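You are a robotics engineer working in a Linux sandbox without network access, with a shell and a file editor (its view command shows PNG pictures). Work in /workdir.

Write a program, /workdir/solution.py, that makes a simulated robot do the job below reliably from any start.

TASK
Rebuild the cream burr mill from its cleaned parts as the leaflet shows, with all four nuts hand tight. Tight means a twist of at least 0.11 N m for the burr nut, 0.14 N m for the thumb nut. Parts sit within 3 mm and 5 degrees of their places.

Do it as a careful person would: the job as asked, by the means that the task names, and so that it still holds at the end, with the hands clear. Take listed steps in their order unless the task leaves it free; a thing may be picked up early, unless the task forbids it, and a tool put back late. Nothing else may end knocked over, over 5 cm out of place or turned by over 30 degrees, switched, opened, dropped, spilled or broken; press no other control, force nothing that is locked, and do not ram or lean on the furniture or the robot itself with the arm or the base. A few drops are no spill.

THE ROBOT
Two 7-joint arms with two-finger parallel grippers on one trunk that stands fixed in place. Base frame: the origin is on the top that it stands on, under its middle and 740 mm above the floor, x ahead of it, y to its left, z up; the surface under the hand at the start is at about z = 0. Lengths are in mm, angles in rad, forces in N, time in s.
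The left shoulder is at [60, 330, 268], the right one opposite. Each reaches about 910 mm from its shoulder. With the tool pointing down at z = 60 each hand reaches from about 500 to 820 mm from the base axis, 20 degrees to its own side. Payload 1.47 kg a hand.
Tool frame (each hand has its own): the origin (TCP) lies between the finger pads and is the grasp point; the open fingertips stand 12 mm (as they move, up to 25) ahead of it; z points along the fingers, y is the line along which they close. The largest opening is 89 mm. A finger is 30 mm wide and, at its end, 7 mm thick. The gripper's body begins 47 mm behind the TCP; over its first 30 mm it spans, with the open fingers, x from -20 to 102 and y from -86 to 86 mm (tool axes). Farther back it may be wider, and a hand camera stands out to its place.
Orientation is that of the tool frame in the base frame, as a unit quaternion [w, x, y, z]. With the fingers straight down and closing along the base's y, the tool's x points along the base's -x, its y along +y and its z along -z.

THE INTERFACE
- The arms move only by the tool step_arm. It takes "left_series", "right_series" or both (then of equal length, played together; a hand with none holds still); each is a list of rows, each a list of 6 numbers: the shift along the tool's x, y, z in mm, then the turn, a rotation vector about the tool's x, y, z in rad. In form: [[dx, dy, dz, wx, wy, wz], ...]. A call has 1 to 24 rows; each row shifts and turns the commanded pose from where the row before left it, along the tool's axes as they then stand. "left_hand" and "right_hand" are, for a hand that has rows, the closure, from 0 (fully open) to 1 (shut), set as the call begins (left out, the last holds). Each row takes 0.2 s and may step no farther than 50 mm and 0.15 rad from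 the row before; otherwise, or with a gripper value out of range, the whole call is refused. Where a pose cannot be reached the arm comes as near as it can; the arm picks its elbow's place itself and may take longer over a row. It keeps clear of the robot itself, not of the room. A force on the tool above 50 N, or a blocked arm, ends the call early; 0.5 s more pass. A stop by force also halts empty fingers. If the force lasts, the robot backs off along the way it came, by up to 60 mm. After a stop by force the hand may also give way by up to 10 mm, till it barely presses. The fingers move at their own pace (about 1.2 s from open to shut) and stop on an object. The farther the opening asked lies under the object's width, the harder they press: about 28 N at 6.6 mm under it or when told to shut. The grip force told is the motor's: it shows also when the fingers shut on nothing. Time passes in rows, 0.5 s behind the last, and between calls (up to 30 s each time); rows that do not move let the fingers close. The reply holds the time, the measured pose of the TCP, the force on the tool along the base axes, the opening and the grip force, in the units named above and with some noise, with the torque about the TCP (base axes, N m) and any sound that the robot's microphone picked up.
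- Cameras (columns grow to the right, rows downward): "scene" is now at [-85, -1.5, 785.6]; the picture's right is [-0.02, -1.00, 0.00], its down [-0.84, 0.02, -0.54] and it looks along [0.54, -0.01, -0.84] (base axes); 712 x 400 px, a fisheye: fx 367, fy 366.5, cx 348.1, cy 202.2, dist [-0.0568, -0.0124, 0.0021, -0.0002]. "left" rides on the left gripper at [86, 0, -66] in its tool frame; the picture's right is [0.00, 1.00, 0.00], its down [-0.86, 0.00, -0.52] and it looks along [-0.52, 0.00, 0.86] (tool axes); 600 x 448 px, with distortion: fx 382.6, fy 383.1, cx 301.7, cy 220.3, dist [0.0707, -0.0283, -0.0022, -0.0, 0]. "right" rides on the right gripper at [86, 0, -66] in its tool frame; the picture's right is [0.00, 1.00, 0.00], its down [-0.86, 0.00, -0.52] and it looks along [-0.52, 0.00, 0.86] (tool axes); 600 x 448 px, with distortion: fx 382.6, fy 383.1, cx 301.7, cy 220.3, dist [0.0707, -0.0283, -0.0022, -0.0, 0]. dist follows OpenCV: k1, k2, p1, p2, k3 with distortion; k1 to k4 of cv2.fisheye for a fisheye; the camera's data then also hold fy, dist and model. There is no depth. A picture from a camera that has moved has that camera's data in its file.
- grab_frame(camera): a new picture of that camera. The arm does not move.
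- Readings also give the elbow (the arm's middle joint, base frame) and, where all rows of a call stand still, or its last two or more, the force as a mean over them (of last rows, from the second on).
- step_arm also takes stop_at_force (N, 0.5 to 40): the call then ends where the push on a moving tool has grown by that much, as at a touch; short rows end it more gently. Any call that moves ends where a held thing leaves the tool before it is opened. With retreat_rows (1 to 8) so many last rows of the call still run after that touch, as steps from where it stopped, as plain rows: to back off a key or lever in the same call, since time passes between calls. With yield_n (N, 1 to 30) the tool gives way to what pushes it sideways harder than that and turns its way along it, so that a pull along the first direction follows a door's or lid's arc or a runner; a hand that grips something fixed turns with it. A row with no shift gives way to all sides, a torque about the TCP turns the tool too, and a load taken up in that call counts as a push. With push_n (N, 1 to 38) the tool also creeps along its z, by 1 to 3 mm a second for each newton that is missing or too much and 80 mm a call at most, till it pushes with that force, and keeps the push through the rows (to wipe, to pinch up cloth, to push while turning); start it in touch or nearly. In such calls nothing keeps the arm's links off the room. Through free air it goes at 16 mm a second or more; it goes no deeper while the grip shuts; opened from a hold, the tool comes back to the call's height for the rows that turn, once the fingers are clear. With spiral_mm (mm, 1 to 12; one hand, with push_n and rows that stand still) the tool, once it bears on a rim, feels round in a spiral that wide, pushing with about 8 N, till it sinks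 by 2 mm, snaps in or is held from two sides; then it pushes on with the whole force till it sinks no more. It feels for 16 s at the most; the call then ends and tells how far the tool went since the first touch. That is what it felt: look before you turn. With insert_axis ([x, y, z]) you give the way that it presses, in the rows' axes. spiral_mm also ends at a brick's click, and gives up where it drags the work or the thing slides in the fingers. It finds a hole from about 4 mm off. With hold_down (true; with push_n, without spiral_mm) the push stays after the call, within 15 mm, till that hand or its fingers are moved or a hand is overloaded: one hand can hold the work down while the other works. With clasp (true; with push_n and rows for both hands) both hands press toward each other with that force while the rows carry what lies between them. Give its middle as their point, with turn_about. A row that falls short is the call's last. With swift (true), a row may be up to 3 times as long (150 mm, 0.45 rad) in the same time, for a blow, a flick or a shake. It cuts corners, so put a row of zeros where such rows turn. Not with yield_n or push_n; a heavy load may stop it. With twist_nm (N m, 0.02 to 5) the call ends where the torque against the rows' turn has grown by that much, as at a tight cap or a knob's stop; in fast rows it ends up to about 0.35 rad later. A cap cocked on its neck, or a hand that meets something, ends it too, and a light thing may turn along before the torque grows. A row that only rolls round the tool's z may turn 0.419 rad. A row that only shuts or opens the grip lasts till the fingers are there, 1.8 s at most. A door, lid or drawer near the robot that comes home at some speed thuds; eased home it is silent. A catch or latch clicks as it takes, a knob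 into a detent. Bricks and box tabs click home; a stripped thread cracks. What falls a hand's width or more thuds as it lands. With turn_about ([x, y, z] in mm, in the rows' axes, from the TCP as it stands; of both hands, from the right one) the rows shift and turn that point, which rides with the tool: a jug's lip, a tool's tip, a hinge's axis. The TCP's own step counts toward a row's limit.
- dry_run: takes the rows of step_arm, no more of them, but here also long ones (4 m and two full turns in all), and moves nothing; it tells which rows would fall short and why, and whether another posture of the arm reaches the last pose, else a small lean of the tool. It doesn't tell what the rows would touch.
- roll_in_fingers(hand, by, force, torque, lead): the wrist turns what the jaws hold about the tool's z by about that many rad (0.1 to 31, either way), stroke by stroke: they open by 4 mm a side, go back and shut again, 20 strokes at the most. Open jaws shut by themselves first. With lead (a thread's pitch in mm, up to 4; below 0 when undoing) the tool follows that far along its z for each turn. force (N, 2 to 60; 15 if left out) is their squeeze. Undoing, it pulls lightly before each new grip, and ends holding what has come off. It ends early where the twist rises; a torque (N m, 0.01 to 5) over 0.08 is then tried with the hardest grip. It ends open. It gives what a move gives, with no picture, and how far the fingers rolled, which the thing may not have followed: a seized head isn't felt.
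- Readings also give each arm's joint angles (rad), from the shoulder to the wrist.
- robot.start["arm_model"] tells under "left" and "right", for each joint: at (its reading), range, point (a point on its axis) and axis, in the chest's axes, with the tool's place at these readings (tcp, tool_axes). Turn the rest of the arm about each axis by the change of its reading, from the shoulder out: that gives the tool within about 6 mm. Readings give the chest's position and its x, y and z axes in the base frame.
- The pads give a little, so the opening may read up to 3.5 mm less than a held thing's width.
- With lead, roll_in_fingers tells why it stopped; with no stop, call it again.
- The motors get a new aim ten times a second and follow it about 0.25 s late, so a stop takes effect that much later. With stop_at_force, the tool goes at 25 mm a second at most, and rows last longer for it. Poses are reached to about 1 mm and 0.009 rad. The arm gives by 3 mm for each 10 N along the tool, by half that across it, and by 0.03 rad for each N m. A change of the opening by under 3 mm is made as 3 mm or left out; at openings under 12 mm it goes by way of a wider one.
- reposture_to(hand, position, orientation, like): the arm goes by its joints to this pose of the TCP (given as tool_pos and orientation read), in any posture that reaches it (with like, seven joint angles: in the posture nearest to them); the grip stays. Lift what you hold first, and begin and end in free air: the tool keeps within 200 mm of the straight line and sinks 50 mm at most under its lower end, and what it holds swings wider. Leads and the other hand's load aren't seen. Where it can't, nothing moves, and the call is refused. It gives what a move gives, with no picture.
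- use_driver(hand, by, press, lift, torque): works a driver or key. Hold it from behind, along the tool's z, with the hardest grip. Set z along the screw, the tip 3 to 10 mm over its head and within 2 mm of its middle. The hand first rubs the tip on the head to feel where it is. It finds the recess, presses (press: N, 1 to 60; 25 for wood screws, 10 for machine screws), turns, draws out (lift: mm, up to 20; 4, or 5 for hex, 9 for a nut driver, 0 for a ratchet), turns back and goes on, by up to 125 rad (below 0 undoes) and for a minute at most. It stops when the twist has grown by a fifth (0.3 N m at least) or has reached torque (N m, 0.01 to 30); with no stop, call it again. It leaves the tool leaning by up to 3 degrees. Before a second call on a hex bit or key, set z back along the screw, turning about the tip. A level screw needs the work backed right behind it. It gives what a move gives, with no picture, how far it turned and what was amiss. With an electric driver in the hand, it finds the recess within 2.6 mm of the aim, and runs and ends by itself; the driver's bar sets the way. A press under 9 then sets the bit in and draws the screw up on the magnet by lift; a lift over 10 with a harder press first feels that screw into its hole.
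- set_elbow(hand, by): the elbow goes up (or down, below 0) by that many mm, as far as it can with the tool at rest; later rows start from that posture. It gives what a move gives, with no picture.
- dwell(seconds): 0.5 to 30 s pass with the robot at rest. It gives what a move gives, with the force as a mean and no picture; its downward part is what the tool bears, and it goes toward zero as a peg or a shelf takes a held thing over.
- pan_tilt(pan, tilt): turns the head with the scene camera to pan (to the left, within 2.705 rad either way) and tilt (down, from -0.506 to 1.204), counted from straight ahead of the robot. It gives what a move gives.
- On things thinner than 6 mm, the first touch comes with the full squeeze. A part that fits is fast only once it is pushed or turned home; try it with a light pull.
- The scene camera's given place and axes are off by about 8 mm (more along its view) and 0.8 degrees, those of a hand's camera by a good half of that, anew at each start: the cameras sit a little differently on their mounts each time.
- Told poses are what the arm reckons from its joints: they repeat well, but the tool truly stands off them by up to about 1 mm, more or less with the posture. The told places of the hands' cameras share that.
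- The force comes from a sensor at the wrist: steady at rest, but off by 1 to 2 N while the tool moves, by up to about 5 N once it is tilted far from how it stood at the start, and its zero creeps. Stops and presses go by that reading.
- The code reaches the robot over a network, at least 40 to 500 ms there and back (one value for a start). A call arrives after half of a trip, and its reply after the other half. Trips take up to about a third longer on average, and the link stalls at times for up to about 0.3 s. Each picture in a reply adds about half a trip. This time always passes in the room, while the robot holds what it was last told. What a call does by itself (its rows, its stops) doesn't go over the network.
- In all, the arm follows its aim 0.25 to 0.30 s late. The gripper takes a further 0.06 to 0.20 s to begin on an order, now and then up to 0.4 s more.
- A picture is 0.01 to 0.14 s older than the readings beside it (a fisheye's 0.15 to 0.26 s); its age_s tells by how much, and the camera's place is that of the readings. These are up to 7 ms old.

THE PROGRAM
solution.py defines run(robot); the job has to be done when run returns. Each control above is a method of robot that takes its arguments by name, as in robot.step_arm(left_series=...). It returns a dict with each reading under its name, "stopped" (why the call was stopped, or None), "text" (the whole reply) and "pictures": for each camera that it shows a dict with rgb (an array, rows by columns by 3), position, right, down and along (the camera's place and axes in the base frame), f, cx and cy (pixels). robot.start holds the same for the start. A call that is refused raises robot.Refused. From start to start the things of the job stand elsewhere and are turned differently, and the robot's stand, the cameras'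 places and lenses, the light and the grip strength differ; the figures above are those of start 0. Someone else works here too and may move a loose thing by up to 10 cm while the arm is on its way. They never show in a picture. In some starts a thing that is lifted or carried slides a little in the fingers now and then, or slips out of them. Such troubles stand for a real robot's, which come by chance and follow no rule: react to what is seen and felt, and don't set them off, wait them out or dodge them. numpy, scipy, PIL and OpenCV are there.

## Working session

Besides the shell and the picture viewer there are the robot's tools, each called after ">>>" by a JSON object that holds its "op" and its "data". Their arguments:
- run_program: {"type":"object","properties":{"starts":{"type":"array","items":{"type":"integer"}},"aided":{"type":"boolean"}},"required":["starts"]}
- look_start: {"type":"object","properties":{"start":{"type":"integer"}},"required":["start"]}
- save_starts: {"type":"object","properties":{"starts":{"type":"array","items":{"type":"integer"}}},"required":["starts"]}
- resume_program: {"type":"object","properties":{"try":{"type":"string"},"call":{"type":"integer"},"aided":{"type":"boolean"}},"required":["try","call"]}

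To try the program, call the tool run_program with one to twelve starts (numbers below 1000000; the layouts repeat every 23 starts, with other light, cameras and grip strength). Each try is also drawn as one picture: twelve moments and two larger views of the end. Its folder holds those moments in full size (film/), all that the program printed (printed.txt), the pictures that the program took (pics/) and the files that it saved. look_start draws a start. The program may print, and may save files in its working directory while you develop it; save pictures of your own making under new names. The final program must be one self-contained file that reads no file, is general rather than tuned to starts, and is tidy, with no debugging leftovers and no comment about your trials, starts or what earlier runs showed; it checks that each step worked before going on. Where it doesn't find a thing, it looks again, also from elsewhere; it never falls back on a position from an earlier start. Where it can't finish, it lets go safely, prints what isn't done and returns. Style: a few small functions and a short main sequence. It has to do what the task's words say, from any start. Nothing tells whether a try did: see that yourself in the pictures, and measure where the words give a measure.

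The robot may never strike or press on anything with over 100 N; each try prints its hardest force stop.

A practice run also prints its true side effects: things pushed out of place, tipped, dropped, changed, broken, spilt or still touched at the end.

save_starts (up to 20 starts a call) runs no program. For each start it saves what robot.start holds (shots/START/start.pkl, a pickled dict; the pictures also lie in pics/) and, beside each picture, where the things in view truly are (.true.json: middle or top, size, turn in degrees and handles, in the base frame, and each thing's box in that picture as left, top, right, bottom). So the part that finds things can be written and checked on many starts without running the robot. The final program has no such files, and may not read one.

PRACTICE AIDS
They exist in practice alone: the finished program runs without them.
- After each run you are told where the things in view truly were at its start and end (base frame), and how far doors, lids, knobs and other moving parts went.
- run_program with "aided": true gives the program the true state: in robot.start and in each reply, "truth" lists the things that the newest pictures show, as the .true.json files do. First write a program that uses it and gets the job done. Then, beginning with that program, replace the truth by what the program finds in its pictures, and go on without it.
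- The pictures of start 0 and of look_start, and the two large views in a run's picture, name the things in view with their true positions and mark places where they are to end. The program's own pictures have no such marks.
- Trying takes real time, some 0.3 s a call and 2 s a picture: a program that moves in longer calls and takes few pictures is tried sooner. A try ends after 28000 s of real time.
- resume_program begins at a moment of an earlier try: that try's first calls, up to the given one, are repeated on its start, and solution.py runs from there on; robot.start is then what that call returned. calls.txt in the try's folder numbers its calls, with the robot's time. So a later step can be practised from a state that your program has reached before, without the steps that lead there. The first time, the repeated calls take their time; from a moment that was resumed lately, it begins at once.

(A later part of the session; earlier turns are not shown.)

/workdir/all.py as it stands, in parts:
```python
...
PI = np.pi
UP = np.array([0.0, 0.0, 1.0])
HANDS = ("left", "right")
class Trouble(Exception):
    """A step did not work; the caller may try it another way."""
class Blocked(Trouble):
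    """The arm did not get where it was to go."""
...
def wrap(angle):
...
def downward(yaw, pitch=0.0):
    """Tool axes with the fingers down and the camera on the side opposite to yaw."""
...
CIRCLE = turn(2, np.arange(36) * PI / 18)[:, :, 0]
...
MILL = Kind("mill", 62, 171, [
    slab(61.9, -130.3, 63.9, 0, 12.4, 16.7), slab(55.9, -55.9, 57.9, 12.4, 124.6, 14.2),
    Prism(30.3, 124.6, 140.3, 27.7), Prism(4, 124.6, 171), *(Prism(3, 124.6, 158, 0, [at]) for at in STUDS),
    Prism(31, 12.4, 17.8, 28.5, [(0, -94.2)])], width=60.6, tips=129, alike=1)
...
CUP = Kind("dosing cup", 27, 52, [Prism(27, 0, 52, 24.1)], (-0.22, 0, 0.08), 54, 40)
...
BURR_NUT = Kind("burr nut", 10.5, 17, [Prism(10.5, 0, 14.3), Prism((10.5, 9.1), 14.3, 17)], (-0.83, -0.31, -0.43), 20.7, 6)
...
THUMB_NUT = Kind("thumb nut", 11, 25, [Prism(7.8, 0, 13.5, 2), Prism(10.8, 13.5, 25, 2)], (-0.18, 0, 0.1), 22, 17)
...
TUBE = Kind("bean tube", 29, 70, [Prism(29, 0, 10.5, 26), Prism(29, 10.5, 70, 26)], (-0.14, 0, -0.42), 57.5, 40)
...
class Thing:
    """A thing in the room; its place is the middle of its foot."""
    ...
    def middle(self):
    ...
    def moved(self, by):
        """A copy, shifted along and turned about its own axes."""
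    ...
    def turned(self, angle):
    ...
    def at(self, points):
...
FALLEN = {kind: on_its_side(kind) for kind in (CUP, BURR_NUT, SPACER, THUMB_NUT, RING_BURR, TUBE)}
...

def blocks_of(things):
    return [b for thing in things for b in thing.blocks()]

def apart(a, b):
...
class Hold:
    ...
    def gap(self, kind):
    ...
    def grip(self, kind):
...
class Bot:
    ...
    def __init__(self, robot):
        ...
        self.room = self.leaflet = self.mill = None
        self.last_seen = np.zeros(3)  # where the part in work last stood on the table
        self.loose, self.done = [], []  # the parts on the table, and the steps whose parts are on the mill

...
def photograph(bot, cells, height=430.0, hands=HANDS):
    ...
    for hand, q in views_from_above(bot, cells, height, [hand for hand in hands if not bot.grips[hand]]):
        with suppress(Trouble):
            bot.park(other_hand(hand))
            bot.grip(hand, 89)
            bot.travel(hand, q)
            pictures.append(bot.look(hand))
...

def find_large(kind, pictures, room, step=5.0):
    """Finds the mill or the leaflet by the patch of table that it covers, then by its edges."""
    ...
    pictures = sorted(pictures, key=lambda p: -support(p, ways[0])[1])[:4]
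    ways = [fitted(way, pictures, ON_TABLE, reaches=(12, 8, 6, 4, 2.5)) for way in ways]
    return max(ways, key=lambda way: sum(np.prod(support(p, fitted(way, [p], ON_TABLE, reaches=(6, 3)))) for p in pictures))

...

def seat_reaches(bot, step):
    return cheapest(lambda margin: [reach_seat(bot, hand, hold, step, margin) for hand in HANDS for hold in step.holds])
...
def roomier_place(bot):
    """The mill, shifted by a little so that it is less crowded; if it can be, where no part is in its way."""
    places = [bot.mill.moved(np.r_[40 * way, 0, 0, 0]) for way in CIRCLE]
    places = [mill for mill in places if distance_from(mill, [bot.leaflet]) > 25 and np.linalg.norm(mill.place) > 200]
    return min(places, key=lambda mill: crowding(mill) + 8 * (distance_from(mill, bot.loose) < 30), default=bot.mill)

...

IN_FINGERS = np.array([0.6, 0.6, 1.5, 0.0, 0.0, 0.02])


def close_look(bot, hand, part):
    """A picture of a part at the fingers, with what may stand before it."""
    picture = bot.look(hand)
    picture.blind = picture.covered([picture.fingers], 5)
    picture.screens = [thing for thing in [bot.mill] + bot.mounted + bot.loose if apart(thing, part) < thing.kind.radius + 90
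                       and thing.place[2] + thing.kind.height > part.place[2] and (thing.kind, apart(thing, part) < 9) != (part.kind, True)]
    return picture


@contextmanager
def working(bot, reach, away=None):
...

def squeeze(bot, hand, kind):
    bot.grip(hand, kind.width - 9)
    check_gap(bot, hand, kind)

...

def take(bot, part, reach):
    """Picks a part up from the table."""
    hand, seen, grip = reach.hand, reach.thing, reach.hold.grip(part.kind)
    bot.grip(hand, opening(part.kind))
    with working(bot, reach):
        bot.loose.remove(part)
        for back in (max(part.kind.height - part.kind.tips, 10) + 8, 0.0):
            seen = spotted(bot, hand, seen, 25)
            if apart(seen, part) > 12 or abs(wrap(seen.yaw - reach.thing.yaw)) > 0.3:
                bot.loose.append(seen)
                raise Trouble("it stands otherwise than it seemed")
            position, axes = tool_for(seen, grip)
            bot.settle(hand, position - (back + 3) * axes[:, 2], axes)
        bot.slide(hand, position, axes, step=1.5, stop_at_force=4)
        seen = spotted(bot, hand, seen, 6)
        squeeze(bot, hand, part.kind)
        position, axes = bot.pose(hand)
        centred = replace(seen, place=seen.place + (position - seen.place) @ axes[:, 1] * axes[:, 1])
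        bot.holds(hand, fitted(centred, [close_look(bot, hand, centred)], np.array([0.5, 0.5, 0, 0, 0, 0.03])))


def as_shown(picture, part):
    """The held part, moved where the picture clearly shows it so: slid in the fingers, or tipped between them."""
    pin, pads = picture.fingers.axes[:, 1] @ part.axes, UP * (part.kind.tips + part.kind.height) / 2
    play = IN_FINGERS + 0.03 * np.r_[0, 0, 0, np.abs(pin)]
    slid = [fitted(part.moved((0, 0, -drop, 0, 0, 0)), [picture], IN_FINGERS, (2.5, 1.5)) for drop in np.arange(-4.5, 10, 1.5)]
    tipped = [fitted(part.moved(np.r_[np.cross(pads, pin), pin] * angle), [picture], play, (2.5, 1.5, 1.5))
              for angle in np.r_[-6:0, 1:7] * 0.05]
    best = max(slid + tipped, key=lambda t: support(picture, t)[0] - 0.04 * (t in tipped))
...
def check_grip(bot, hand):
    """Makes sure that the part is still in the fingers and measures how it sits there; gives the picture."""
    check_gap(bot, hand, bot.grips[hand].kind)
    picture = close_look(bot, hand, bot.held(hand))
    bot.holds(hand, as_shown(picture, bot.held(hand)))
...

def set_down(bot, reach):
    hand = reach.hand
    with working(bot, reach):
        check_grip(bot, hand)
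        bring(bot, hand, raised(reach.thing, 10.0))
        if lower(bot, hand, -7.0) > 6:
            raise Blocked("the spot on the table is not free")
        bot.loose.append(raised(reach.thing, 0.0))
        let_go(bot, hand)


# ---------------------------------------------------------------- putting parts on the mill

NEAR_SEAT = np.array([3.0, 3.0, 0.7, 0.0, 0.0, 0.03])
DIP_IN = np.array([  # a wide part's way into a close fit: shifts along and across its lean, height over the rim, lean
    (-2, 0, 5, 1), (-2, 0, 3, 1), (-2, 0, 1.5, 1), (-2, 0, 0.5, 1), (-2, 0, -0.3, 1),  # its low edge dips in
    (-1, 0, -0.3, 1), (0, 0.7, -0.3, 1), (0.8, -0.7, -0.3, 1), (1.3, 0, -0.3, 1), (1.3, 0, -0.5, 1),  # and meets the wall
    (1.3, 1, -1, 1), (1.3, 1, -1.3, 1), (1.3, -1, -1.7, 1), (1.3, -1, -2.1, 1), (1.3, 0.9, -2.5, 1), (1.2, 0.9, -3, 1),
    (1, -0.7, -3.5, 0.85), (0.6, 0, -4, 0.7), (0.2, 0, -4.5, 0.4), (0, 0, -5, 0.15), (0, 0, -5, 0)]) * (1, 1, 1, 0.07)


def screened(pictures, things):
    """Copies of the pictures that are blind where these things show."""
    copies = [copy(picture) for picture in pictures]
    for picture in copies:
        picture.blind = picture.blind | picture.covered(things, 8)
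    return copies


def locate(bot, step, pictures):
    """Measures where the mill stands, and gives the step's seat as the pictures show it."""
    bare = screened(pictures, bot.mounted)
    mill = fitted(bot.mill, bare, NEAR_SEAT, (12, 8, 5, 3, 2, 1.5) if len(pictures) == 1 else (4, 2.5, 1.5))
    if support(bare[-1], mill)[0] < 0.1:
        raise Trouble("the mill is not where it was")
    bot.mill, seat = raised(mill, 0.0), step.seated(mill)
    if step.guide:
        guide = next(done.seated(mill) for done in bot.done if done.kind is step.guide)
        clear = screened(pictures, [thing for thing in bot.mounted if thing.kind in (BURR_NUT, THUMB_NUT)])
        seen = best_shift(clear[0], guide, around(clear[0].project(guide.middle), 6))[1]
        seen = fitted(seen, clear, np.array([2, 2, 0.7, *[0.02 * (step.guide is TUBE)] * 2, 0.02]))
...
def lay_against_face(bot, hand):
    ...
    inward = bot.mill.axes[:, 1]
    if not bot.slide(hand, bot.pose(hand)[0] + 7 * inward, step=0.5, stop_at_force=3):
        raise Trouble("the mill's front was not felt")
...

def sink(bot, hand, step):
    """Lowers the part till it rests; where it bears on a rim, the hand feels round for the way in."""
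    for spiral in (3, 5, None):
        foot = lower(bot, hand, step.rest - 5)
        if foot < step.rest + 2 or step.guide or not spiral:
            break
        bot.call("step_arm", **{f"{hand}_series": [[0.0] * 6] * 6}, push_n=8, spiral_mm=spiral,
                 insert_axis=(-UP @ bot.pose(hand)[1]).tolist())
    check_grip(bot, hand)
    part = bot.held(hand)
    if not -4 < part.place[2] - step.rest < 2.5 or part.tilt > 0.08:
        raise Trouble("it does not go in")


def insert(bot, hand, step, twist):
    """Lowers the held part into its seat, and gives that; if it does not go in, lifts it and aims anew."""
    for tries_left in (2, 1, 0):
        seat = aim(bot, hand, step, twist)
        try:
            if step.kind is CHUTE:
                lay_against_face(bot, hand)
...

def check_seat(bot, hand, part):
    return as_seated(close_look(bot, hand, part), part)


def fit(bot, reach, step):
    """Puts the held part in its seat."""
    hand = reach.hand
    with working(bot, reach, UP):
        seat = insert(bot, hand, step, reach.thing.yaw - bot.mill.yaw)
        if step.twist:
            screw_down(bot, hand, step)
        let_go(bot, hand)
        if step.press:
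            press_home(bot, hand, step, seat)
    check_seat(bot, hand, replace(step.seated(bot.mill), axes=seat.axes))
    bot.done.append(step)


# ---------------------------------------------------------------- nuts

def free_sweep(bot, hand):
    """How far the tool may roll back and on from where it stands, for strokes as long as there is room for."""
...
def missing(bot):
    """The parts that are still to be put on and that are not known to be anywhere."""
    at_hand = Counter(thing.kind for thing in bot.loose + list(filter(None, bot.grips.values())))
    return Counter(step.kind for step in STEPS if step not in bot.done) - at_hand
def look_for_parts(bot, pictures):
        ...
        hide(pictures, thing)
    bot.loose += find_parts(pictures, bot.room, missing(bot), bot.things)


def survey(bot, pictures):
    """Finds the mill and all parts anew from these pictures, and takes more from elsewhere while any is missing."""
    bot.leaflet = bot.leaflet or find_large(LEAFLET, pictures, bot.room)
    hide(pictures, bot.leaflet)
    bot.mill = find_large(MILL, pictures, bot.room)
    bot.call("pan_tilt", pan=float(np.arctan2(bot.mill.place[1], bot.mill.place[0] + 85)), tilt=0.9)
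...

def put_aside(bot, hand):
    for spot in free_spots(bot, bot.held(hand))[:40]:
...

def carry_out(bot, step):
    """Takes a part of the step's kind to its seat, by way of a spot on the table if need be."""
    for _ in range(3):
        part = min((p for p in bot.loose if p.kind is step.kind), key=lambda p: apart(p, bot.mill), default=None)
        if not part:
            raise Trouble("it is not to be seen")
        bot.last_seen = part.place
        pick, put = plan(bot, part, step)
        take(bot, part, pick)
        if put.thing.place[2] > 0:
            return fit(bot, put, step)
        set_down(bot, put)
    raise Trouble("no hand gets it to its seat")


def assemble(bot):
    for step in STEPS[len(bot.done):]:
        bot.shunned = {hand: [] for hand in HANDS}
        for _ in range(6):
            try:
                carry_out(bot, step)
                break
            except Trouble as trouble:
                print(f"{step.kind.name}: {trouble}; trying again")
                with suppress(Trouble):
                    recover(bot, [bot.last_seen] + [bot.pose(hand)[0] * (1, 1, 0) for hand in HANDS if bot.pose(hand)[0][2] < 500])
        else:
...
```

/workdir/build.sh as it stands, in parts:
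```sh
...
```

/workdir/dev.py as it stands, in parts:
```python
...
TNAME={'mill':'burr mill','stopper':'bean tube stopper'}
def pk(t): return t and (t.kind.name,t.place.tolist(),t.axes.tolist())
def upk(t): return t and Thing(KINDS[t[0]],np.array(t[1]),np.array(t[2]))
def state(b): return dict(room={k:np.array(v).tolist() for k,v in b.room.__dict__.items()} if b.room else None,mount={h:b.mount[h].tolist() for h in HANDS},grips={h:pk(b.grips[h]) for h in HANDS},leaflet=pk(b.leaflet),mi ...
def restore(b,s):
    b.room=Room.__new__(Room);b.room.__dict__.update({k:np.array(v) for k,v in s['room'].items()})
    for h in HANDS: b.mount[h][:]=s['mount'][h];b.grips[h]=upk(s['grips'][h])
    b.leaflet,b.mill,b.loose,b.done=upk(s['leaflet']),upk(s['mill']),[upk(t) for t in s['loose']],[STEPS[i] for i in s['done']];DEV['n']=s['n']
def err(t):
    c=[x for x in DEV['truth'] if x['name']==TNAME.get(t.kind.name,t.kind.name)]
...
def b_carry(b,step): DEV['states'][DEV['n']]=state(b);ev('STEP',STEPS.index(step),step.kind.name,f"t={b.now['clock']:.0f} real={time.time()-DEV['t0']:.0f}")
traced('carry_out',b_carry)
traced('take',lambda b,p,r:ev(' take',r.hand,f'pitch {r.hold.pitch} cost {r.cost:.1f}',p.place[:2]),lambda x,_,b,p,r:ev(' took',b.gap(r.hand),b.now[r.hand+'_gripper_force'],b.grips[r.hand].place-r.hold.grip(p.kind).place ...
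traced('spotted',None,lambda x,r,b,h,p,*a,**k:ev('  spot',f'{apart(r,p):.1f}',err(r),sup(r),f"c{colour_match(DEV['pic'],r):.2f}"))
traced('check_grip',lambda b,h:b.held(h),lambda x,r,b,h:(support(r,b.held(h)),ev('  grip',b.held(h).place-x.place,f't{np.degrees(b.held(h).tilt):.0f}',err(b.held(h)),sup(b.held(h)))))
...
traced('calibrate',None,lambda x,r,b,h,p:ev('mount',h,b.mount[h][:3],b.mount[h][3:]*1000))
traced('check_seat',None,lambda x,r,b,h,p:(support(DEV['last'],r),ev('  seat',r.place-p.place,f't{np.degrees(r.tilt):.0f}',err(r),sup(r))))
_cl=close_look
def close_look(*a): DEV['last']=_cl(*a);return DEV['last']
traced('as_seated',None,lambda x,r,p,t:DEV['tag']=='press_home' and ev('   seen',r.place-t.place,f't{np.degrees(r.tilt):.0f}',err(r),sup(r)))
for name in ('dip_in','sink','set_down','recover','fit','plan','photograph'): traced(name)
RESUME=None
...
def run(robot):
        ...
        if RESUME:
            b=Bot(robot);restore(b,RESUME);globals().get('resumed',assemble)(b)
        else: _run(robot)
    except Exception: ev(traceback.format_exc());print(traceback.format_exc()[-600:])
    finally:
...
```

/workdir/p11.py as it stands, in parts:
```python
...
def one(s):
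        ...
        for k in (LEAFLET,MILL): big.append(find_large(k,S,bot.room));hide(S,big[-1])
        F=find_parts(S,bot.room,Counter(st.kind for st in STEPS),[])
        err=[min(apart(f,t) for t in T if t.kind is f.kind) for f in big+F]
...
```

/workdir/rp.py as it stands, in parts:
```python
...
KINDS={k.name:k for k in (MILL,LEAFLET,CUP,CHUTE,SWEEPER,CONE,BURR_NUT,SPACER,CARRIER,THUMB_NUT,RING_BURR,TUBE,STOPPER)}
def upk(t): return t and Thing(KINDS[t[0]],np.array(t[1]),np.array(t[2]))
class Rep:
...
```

```bash
cd /workdir; cat > /tmp/e3.py <<'E'
from ed import *
sub('j','bot.mill.moved(np.r_[40 * way, 0, 0, 0])','bot.mill.moved(np.r_[38 * way, 0, 0, 0])')
sub('j','distance_from(mill, bot.loose) < 30','distance_from(mill, bot.loose) < 20')
sub('k','IN_FINGERS = np.array([0.6, 0.6, 1.5, 0.0, 0.0, 0.02])','IN_FINGERS = np.array([0.3, 0.3, 1.5, 0.0, 0.0, 0.02])')
redef('k','close_look','''
def close_look(bot, hand, part):
    """A picture of a part at the fingers, with what may stand before it."""
    picture = bot.look(hand)
    picture.blind = picture.covered([picture.fingers], 5)
    near = [t for t in [bot.mill] + bot.mounted + bot.loose
            if apart(t, part) < t.kind.radius + 90 and t.place[2] + t.kind.height > part.place[2]]
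    picture.screens = [t for t in near if t.kind is not part.kind or apart(t, part) > 9]
    return picture
''')
sub('k','bot.park(other_hand(hand))\n        bot.travel(hand, reach.posture)','bot.park(other_hand(hand), reach.thing.place)\n        bot.travel(hand, reach.posture)')
redef('k','squeeze','''
def squeeze(bot, hand, width):
    bot.grip(hand, width - 9)
    if abs(bot.gap(hand) - width) > 2.5:
        bot.grip(hand, max(width, bot.gap(hand)) + 8)
        bot.grips[hand] = None
        raise Trouble("it is not between the fingers")
''')
redef('k','check_gap','''
def check_held(bot, hand):
    if not bot.grips[hand] or bot.now[f"{hand}_gripper_force"] < 5:
        bot.grips[hand] = None
        raise Trouble("it has slipped out of the fingers")
''')
redef('k','spotted','''
def spotted(bot, hand, part, reach, any_stance=False):
    """The part where the hand's camera shows it, within reach pixels of where it was thought to be."""
    picture = close_look(bot, hand, part)
    if support(picture, part)[1] < 0.3:
        return part
    centres = around(picture.project(part.middle), reach)
    seen = best_stance(picture, part, centres)
    for kind in set(stances(part.kind.proper)) - {part.kind} if any_stance else ():
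        other = best_stance(picture, Thing(kind, part.place), centres)
        if support(picture, other)[0] > 1.3 * support(picture, seen)[0] + 0.03:
            seen = other
    if support(picture, seen)[0] < 0.12 or colour_match(picture, seen) < 0.002:
        raise Trouble("it is not where it was")
    period = 2 * PI / seen.kind.alike
    return seen.turned(np.round(wrap(part.yaw - seen.yaw) / period) * period)
''')
redef('k','take','''
def take(bot, part, reach):
    """Picks a part up from the table."""
    hand, seen, hold = reach.hand, reach.thing, reach.hold
    bot.last_seen = part.place
    bot.grip(hand, opening(hold.gap(part.kind)))
    with working(bot, reach):
        bot.loose.remove(part)
        for back in (max(part.kind.height - (hold.tips or part.kind.tips), 10) + 8, 0.0):
            seen = spotted(bot, hand, seen, 25, any_stance=back > 0)
            if seen.kind is not part.kind or apart(seen, part) > 12 or abs(wrap(seen.yaw - reach.thing.yaw)) > 0.3:
                bot.loose.append(seen)
                raise Trouble("it stands otherwise than it seemed")
            position, axes = tool_for(seen, hold.grip(part.kind))
            bot.settle(hand, position - (back + 3) * axes[:, 2], axes)
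        bot.slide(hand, position, axes, step=1.5, stop_at_force=4)
        seen = spotted(bot, hand, seen, 6)
        squeeze(bot, hand, hold.gap(part.kind))
        position, axes = bot.pose(hand)
        seen = replace(seen, place=seen.place + (position - seen.place) @ axes[:, 1] * axes[:, 1])
        with suppress(Trouble):
            seen = spotted(bot, hand, seen, 8)
        bot.holds(hand, seen)
    check_held(bot, hand)
''')
sub('k','for angle in np.r_[-6:0, 1:7] * 0.05]','for angle in np.r_[-6:0, 1:7] * 0.05 if part.kind.radius > 20]')
sub('k','''    check_gap(bot, hand, bot.grips[hand].kind)
    picture''','''    check_held(bot, hand)
    picture''')
redef('k','set_down','''
def set_down(bot, reach):
    hand = reach.hand
    with working(bot, reach):
        check_held(bot, hand)
        bring(bot, hand, raised(reach.thing, 14.0))
        if lower(bot, hand, -7.0) > 10:
            raise Blocked("the spot on the table is not free")
        bot.loose.append(raised(reach.thing, 0.0))
        let_go(bot, hand)


def put_aside(bot, hand):
    """Sets what the hand holds down at a free spot."""
    check_held(bot, hand)
    for spot in free_spots(bot, bot.held(hand))[:60]:
        there = Thing(bot.grips[hand].kind, spot)
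        leave = reach_table(bot, hand, None, there, 14.0, turns=np.arange(12) * PI / 6)
        if leave.cost < 2.5:
            return set_down(bot, leave)
    raise Trouble("there is no free spot for it")


def move_aside(bot, part):
    reach = best_of(table_reaches(bot, part, leaning_holds(part.kind)))
    take(bot, part, reach)
    put_aside(bot, reach.hand)


def stand_up(bot, part):
    """Takes a part that lies on its side with the hand leaning one way, and sets it down leaning the other.

    That leaves the part a little short of upright, and it tips onto its foot.
    """
    reaches = table_reaches(bot, part, [Hold(PI / 2, -4.5, 0.3)])
    if not reaches:
        return move_aside(bot, part)
    hand, itself = reaches[0].hand, part.kind.fallen
    take(bot, part, reaches[0])
    held, axes = bot.grips[hand], downward(0.0, -0.95).T
    foot, up = held.at(itself.place), axes[:, 2]
    lowest = min((held.at(prism.corners) @ up).min() for prism in part.kind.prisms)
    bot.grips[hand] = Thing(itself.kind, foot + (lowest - foot @ up) * up, axes)
    put_aside(bot, hand)
''')
redef('k','locate','''
def measure_mill(bot, pictures, near):
    """Measures where the mill stands, most exactly at a point in its own frame."""
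    bare = screened(pictures, bot.mounted)
    mill = fitted(bot.mill, bare, NEAR_SEAT, (12, 8, 5, 3, 2, 1.5) if len(pictures) == 1 else (4, 2.5, 1.5))
    if support(bare[-1], mill)[0] < 0.1:
        raise Trouble("the mill is not where it was")
    sight = mill.at(near) - bare[-1].camera()[0]  # along which a picture tells least
    bot.mill = replace(mill, place=mill.place - sight * mill.place[2] / min(sight[2], -50))
    bot.mill.place[2] = 0


def locate(bot, step, pictures):
    """The step's seat as the pictures show it."""
    measure_mill(bot, pictures, step.seat)
    seat = step.seated(bot.mill)
    if step.guide:
        guide = next(done.seated(bot.mill) for done in bot.done if done.kind is step.guide)
        clear = screened(pictures, [thing for thing in bot.mounted if thing.kind in (BURR_NUT, THUMB_NUT)])
        seen = best_shift(clear[0], guide, around(clear[0].project(guide.middle), 6))[1]
        seen = fitted(seen, clear, np.array([2, 2, 0.7, *[0.02 * (step.guide is TUBE)] * 2, 0.02]))
        seat.place += seen.at(step.guide.height * UP) - guide.at(step.guide.height * UP)
    return seat


def shift_mill(bot, goal):
    """Takes the bare mill by its ring and moves it just over the table."""
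    reach = best_of(table_reaches(bot, bot.mill, MILL_HOLDS))
    hand, ring = reach.hand, MILL.tips * UP
    bot.grip(hand, opening(MILL.width))
    with working(bot, reach):
        for back in (45.0, 0.0):
            measure_mill(bot, [bot.look(hand)], ring)
            position, axes = tool_for(bot.mill, reach.hold.grip(MILL))
            bot.settle(hand, position + back * UP, axes)
        squeeze(bot, hand, MILL.width)
        there = position + goal.place - bot.mill.place
        bot.follow(hand, [(point, axes) for point in np.r_[np.linspace(position, there, 14) + 3 * UP, [there + UP, there]]])
        bot.mill = raised(replace(bot.mill, place=bot.mill.place + bot.pose(hand)[0] - position), 0.0)
        bot.grip(hand, opening(MILL.width))
    measure_mill(bot, [bot.look(hand)], ring)
''')
sub('k','NEAR_SEAT = np.array([3.0, 3.0, 0.7, 0.0, 0.0, 0.03])','NEAR_SEAT = np.array([3.0, 3.0, 3.0, 0.0, 0.0, 0.03])')
sub('k','+ 7 * inward','+ 10 * inward')
redef('k','sink','''
def sink(bot, hand, step):
    """Lowers the part till it rests; where it bears on a rim or binds, the hand feels round for the way in."""
    halfway = (step.entry + step.rest) / 2
    down, foot = min(step.rest + 3.5, halfway), lower(bot, hand, step.rest - 5)
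    for spiral in () if step.guide else (3, 5):
        if foot < down:
            break
        before, entered = foot, foot < step.entry - 6
        bot.call("step_arm", **{f"{hand}_series": [[0.0] * 6] * 6}, push_n=8, spiral_mm=3 if entered else spiral,
                 insert_axis=(-UP @ bot.pose(hand)[1]).tolist())
        foot = lower(bot, hand, step.rest - 5)
        if entered and foot > before - 2:
            break
    check_held(bot, hand)
    if foot > down:
        check_grip(bot, hand)
    if bot.held(hand).place[2] > halfway:
        raise Trouble("it does not go in")
''')
sub('k','''def insert(bot, hand, step, twist):
    """Lowers the held part into its seat, and gives that; if it does not go in, lifts it and aims anew."""
''','''def insert(bot, reach, step):
    """Lowers the held part into its seat, and gives that; if it does not go in, lifts it and aims anew."""
    hand, twist, bot.at_seat = reach.hand, reach.thing.yaw - bot.mill.yaw, True
''')
redef('k','as_seated','''
def as_seated(picture, part, highest=9.0):
    """The part where the picture shows it on the mill: it may sit high, or lean."""
    tries = [fitted(part.moved((0, 0, rise, *lean, 0)), [picture], np.array([1, 1, 2, 0.04, 0.04, 0.03]))
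             for rise in np.arange(0, highest + 1, 3) for lean in np.r_[[(0, 0)], 0.05 * CIRCLE[::6, :2]]]
    return max(tries, key=lambda t: support(picture, t)[0])


def take_again(bot, reach, step):
    """Takes hold of a part that has been left on the mill, lowers it if it sits high, and gives its seat."""
    hand = reach.hand
    bot.grip(hand, step.kind.width + 10)
    seat = locate(bot, step, [bot.look(hand)]).turned(reach.thing.yaw - bot.mill.yaw)
    part = raised(seat, as_seated(close_look(bot, hand, seat), seat, step.entry - step.seat[2]).place[2])
    position, axes = tool_for(part, reach.hold.grip(step.kind))
    bot.settle(hand, np.r_[position[:2], bot.pose(hand)[0][2]], axes)
    bot.settle(hand, position, axes)
    squeeze(bot, hand, step.kind.width)
    bot.holds(hand, part)
    bot.at_seat = True
    if not step.press and part.place[2] > step.rest + 1.5:
        sink(bot, hand, step)
    return seat
''')
redef('k','check_seat','''
def check_seat(bot, hand, part):
    """Makes sure that the camera does not show the part clearly higher than its seat, or askew."""
    picture = close_look(bot, hand, part)
    seen, right = as_seated(picture, part), fitted(part, [picture], np.array([1, 1, 0.5, 0.01, 0.01, 0.02]))
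    if ((seen.middle[2] > part.middle[2] + 3 or seen.tilt > 0.1)
            and support(picture, seen)[0] > max(0.25, 1.4 * support(picture, right)[0] + 0.05)):
        raise Trouble("it does not sit right")
    return seen, right
''')
redef('k','fit','''
def fit(bot, reach, step):
    """Puts the held part in its seat; with an empty hand, finishes that for a part that was left there."""
    hand = reach.hand
    with working(bot, reach, UP):
        seat = (insert if bot.grips[hand] else take_again)(bot, reach, step)
        try:
            if step.twist:
                screw_down(bot, hand, step)
        finally:
            let_go(bot, hand)
        if step.press:
            press_home(bot, hand, step, seat)
    check_seat(bot, hand, replace(step.seated(bot.mill), axes=seat.axes))
    bot.done.append(step)
    bot.at_seat = False
''')
sub('k','        squeeze(bot, hand, kind)\n    raise','        squeeze(bot, hand, kind.width)\n    raise')
sub('f','''        self.loose, self.done''','''        self.at_seat = False  # whether it may have been left on the mill
        self.loose, self.done''')
sub('c','''def blocks_of(things):''','''def stances(kind):
    return [kind, FALLEN[kind]] if kind in FALLEN else [kind]


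def blocks_of(things):''')
sub('j','''def seat_reaches(''','''def best_of(reaches):
    if not reaches:
        raise Trouble("no hand gets at it")
    return reaches[0]


def seat_reaches(''')
# ---- finding fallen parts
redef('i','find_parts','''
def find_parts(pictures, room, wanted, known, any_stance):
    """The best matches for the wanted kinds (a Counter) that do not stand where a known thing does."""
    kinds = [stance for kind in wanted for stance in stances(kind)[:1 + any_stance]]
    sightings = [matched(p, kind, blob) for p in pictures for blob in blobs(p, room) for kind in kinds]
    sightings, rated = [s for s in sightings if s[0] > 0.06], []
    for _, thing in sightings:
        same = [(score, t) for score, t in sightings if t.kind is thing.kind and apart(t, thing) < 10]
        chances = max(len(same), sum(in_view(p, thing) > 0.8 for p in pictures))
        scores, things = zip(*same)
        place = np.average([t.place for t in things], 0, np.square(scores))
        rated.append((sum(scores) / (chances + 0.3), replace(things[np.argmax(scores)], place=place)))
    sites = []
    for score, thing in sorted(rated, key=lambda r: -r[0]):
        if not any(overlap(thing, t) for t in known):
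            site = next((site for site in sites if overlap(thing, site["first"])), None)
            if site is None:
                sites.append(site := {"first": thing})
            site.setdefault(thing.kind.proper, (score, thing))
    slots = list(wanted.elements())
    scores = np.array([[site.get(kind, (0,))[0] for kind in slots] for site in sites]).reshape(-1, len(slots))
    return [sites[i][slots[j]][1] for i, j in zip(*linear_sum_assignment(-scores)) if scores[i, j] > 0.11]
''')
sub('i','def find_large(kind, pictures, room, step=5.0):','def find_large(kind, pictures, room, former=None, step=5.0):')
sub('i','for way in ways]\n    return max','for way in ways + [former] if way]\n    return max')
# ---- main
sub('l','Counter(thing.kind for thing in bot.loose','Counter(thing.kind.proper for thing in bot.loose')
sub('l','missing(bot), bot.things)','missing(bot), bot.things, any_stance=bot.last_seen is not None)')
sub('f','self.last_seen = np.zeros(3)  #','self.last_seen = None  #')
sub('l','find_large(MILL, pictures, bot.room)','find_large(MILL, pictures, bot.room, bot.mill)')
redef('l','put_aside','')
redef('l','recover','''
def recover(bot, kind, thorough):
    """Empties the hands and looks for what is missing: round where it was, then if need be all over the table."""
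    places = [bot.last_seen] + [bot.pose(hand)[0] * (1, 1, 0) for hand in HANDS if bot.pose(hand)[0][2] < 400]
    for hand in HANDS:
        with suppress(Trouble):
            check_held(bot, hand)
            bot.at_seat = False
            put_aside(bot, hand)
    cells = table_cells(bot.room)
    if kind in missing(bot) and not bot.at_seat and bot.last_seen is not None:
        look_for_parts(bot, photograph(bot, cells[cdist(cells, places).min(1) < 140], 360.0))
    if thorough or not bot.at_seat and not any(part.kind.proper is kind for part in bot.loose):
        survey(bot, photograph(bot, cells))


def make_room(bot):
    """Shifts the mill a little if it stands so close to an arm's base that no hand gets at some of its seats."""
    goal = roomier_place(bot) if crowding(bot.mill) > 15 else bot.mill
    for _ in range(10):
        if apart(bot.mill, goal) < 8:
            return
        part = next((part for part in bot.loose if distance_from(goal, [part]) < 20), None)
        with attempt(bot, part.kind.proper if part else CUP, False):
            move_aside(bot, part) if part else shift_mill(bot, goal)


@contextmanager
def attempt(bot, kind, thorough):
    """If the work with this kind of part fails, makes things ready for another try."""
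    try:
        yield
    except Trouble as trouble:
        print(f"{kind.name}: {trouble}; trying again")
        with suppress(Trouble):
            recover(bot, kind, thorough)
''')
redef('l','carry_out','''
def carry_out(bot, step):
    """Takes a part of the step's kind to its seat, by way of a spot on the table if need be."""
    for hand in HANDS:
        if bot.grips[hand]:
            put_aside(bot, hand)
    if bot.at_seat:
        bot.at_seat = False
        return fit(bot, best_of(seat_reaches(bot, step)), step)
    for _ in range(4):
        part = min((p for p in bot.loose if p.kind.proper is step.kind), key=lambda p: apart(p, bot.mill), default=None)
        if not part:
            raise Trouble("it is not to be seen")
        if part.kind.fallen:
            stand_up(bot, part)
            continue
        pick, put = plan(bot, part, step)
        take(bot, part, pick)
        if put.thing.place[2] > 0:
            return fit(bot, put, step)
        set_down(bot, put)
    raise Trouble("no hand gets it to its seat")
''')
redef('l','assemble','''
def assemble(bot):
    for step in STEPS[len(bot.done):]:
        bot.shunned = {hand: [] for hand in HANDS}
        for tries in range(1, 10):
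            with attempt(bot, step.kind, thorough=tries % 4 == 0):
                carry_out(bot, step)
                break
        else:
            return
''')
sub('l','''        survey(bot, pictures)
        assemble(bot)''','''        survey(bot, pictures)
        make_room(bot)
        assemble(bot)''')
sub('l','''        with suppress(Trouble):
            bot.park(hand)''','''        with suppress(Trouble):
            put_aside(bot, hand)
        with suppress(Trouble):
            bot.park(hand)''')
E
PYTHONPATH=. python3 /tmp/e3.py && ./build.sh dev.py && cat sv.py p11.py
```

```text
from pv import *
class Replay:
    Refused=Exception
    def __init__(s,n): s.start=n
    def grab_frame(s,camera): return {'pictures':{camera:s.p}}
def survey(s):
    P=pickle.load(open(SURV[s],'rb'));r=Replay(P[0][2]);bot=Bot(r);bot.room=room_of(s);out=[]
    for c,p,n in P:
        bot.now=dict(n);r.p=p;pic=bot.look(c);pic.hand=c;out.append(pic)
    hand=[p for p in out if p.hand!='scene']
    seq=''.join(p.hand[0] for p in hand);k=seq.find('rl')+1 or len(seq)
    return bot,out[:5],hand[:k],hand[k:]
def calibrated(s):
    bot,sc,A,B=survey(s)
    for h in HANDS:
        st=Picture(pickle.load(open(f'shots/{s}/start.pkl','rb'))['pictures'][h],np.zeros(6))
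        try: bot.mount[h][:]=mount_from_fingers([st]+[p for p in A+B if p.hand==h])
        except Trouble as e: print(s,h,e)
    return bot,sc,A,B
from sv import *
from multiprocessing import Pool
def one(s):
    cv2.setNumThreads(1)
    bot,sc,A,B=calibrated(s);T=true_things(DB[s]);line=f'{s:2d}'
    for S in (A,B):
        if len(S)<7: continue
        t0=time.time();big=[]
        for k in (LEAFLET,MILL): big.append(find_large(k,S,bot.room));hide(S,big[-1])
        F=find_parts(S,bot.room,Counter(st.kind for st in STEPS),[])
        err=[min(apart(f,t) for t in T if t.kind is f.kind) for f in big+F]
        miss=[t.kind.name for t in T[:] if t.kind not in(MILL,LEAFLET) and not any(f.kind is t.kind and apart(f,t)<12 for f in F)]
        w=min(F,key=lambda f:f.score)
        line+=f' | l{err[0]:.0f} m{err[1]:.0f} n{len(F)} max{max(err[2:]):.0f} {w.kind.name[:6]}{w.score:.2f} {miss or ""} {time.time()-t0:.0f}s'
    print(line,flush=True)
if __name__=='__main__': Pool(2).map(one,[s for s in range(23) if s!=18],1)
```

```bash
cd /workdir; cat > /tmp/e4.py <<'E'
from ed import *
sub('l','with attempt(bot, part.kind.proper if part else CUP, False):','with attempt(bot, (part or bot.mill).kind.proper, thorough=False):')
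sub('dev.py',"def pk(t): return t and (t.kind.name,","KINDS.update({k.name+'*':k for k in FALLEN.values()})\ndef pk(t): return t and (t.kind.name+'*'*bool(t.kind.fallen),")
sub('rp.py',"def upk(t)","KINDS.update({k.name+'*':k for k in FALLEN.values()})\ndef upk(t)")
sub('dev.py',"n=DEV['n'])\ndef restore","n=DEV['n'],at_seat=b.at_seat,last_seen=None if b.last_seen is None else b.last_seen.tolist())\ndef restore")
sub('dev.py',";DEV['n']=s['n']\n",";DEV['n']=s['n'];b.at_seat=s.get('at_seat',False);b.last_seen=s.get('last_seen') and np.array(s['last_seen'])\n")
sub('dev.py',"traced('check_seat',None,lambda x,r,b,h,p:(support(DEV['last'],r),ev('  seat',r.place-p.place,f't{np.degrees(r.tilt):.0f}',err(r),sup(r))))",
"traced('check_seat',None,lambda x,r,b,h,p:(support(DEV['last'],r[0]),ev('  seat',p.kind.name[:5],r[0].place-p.place,f't{np.degrees(r[0].tilt):.0f}',sup(r[0]),sup(r[1]),'true',err(p))))\ntraced('shift_mill',None,lambda x,r,b,g:ev('shifted',b.mill.place-g.place,err(b.mill)))\ntraced('look_for_parts',lambda b,p:len(b.loose),lambda x,r,b,p:len(b.loose)-x<4 and ev('found',len(p),[(pk(t)[0],err(t)) for t in b.loose[x:]]))")
sub('dev.py',"ev('  spot',f'{apart(r,p):.1f}',","ev('  spot'+'*'*bool(r.kind.fallen),f'{apart(r,p):.1f}',")
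sub('dev.py',"for name in ('dip_in',","for name in ('take_again','stand_up','put_aside','move_aside','dip_in',")
sub('dev.py',"    except Exception: ev(","    except Trouble as e: ev('gave up',e)\n    except Exception: ev(")
sub('p11.py',"STEPS),[])","STEPS),[],ANY)")
sub('p11.py',"def one(s):","ANY=len(sys.argv)>1\ndef one(s):")
sub('p11.py',"min(apart(f,t) for t in T if t.kind is f.kind)","min(apart(f,t) for t in T if t.kind is f.kind.proper)")
sub('p11.py',"        w=min(F,key=lambda f:f.score)\n","")
sub('p11.py'," {w.kind.name[:6]}{w.score:.2f}","")
E
PYTHONPATH=. python3 /tmp/e4.py && ./build.sh dev.py && time python3 p11.py 2>&1 | tail -30
```

```text
 0 | l3 m1 n15 max3  10s
 1 | l1 m1 n15 max3  12s
 3 | l0 m0 n15 max2  15s | l0 m1 n15 max2  13s
 2 | l0 m2 n15 max5  14s | l2 m3 n14 max5 ['spacer'] 15s
 4 | l1 m0 n15 max4  14s | l1 m1 n15 max3  12s
 5 | l1 m1 n15 max4  14s | l2 m1 n15 max3  15s
 6 | l2 m1 n15 max2  16s | l0 m0 n15 max3  14s
 7 | l4 m2 n15 max5  14s | l3 m2 n15 max6  15s
 9 | l3 m1 n15 max5  13s | l2 m1 n15 max5  12s
 8 | l1 m2 n15 max3  16s | l2 m2 n15 max3  16s
10 | l6 m1 n15 max5  15s | l4 m2 n15 max5  14s
11 | l3 m2 n15 max5  16s | l1 m2 n14 max5 ['chute'] 15s
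12 | l3 m2 n15 max4  16s | l2 m2 n15 max5  15s
13 | l1 m2 n15 max2  15s | l0 m2 n15 max2  18s
14 | l3 m2 n15 max4  12s | l2 m2 n15 max3  15s
15 | l3 m3 n15 max4  15s | l0 m1 n15 max4  20s
16 | l3 m2 n15 max5  15s | l2 m1 n15 max3  20s
17 | l2 m1 n15 max7  19s | l2 m1 n15 max5  15s
19 | l1 m0 n15 max4  17s | l2 m1 n15 max3  16s
20 | l3 m2 n15 max4  16s | l3 m1 n15 max4  16s
21 | l8 m1 n15 max4  17s | l3 m1 n15 max3  13s
22 | l1 m1 n15 max4  20s | l0 m1 n15 max2  16s
real	5m35.324s
user	10m35.354s
sys	0m2.419s
```

```bash
cd /workdir; wc -l src/*; ls runs | tail -15
```

```text
   64 src/a_head.py
  137 src/b_arm.py
  258 src/c_parts.py
  170 src/d_pic.py
  137 src/e_room.py
  188 src/f_bot.py
  124 src/g_match.py
   57 src/h_survey.py
  125 src/i_find.py
  143 src/j_plan.py
  430 src/k_hand.py
  132 src/l_main.py
 1965 total
038_start0
038_start1
038_start10
038_start11
038_start12
038_start3
038_start4
038_start5
038_start6
038_start7
038_start8
038_start9
039_start14
039_start21
039_start7
```

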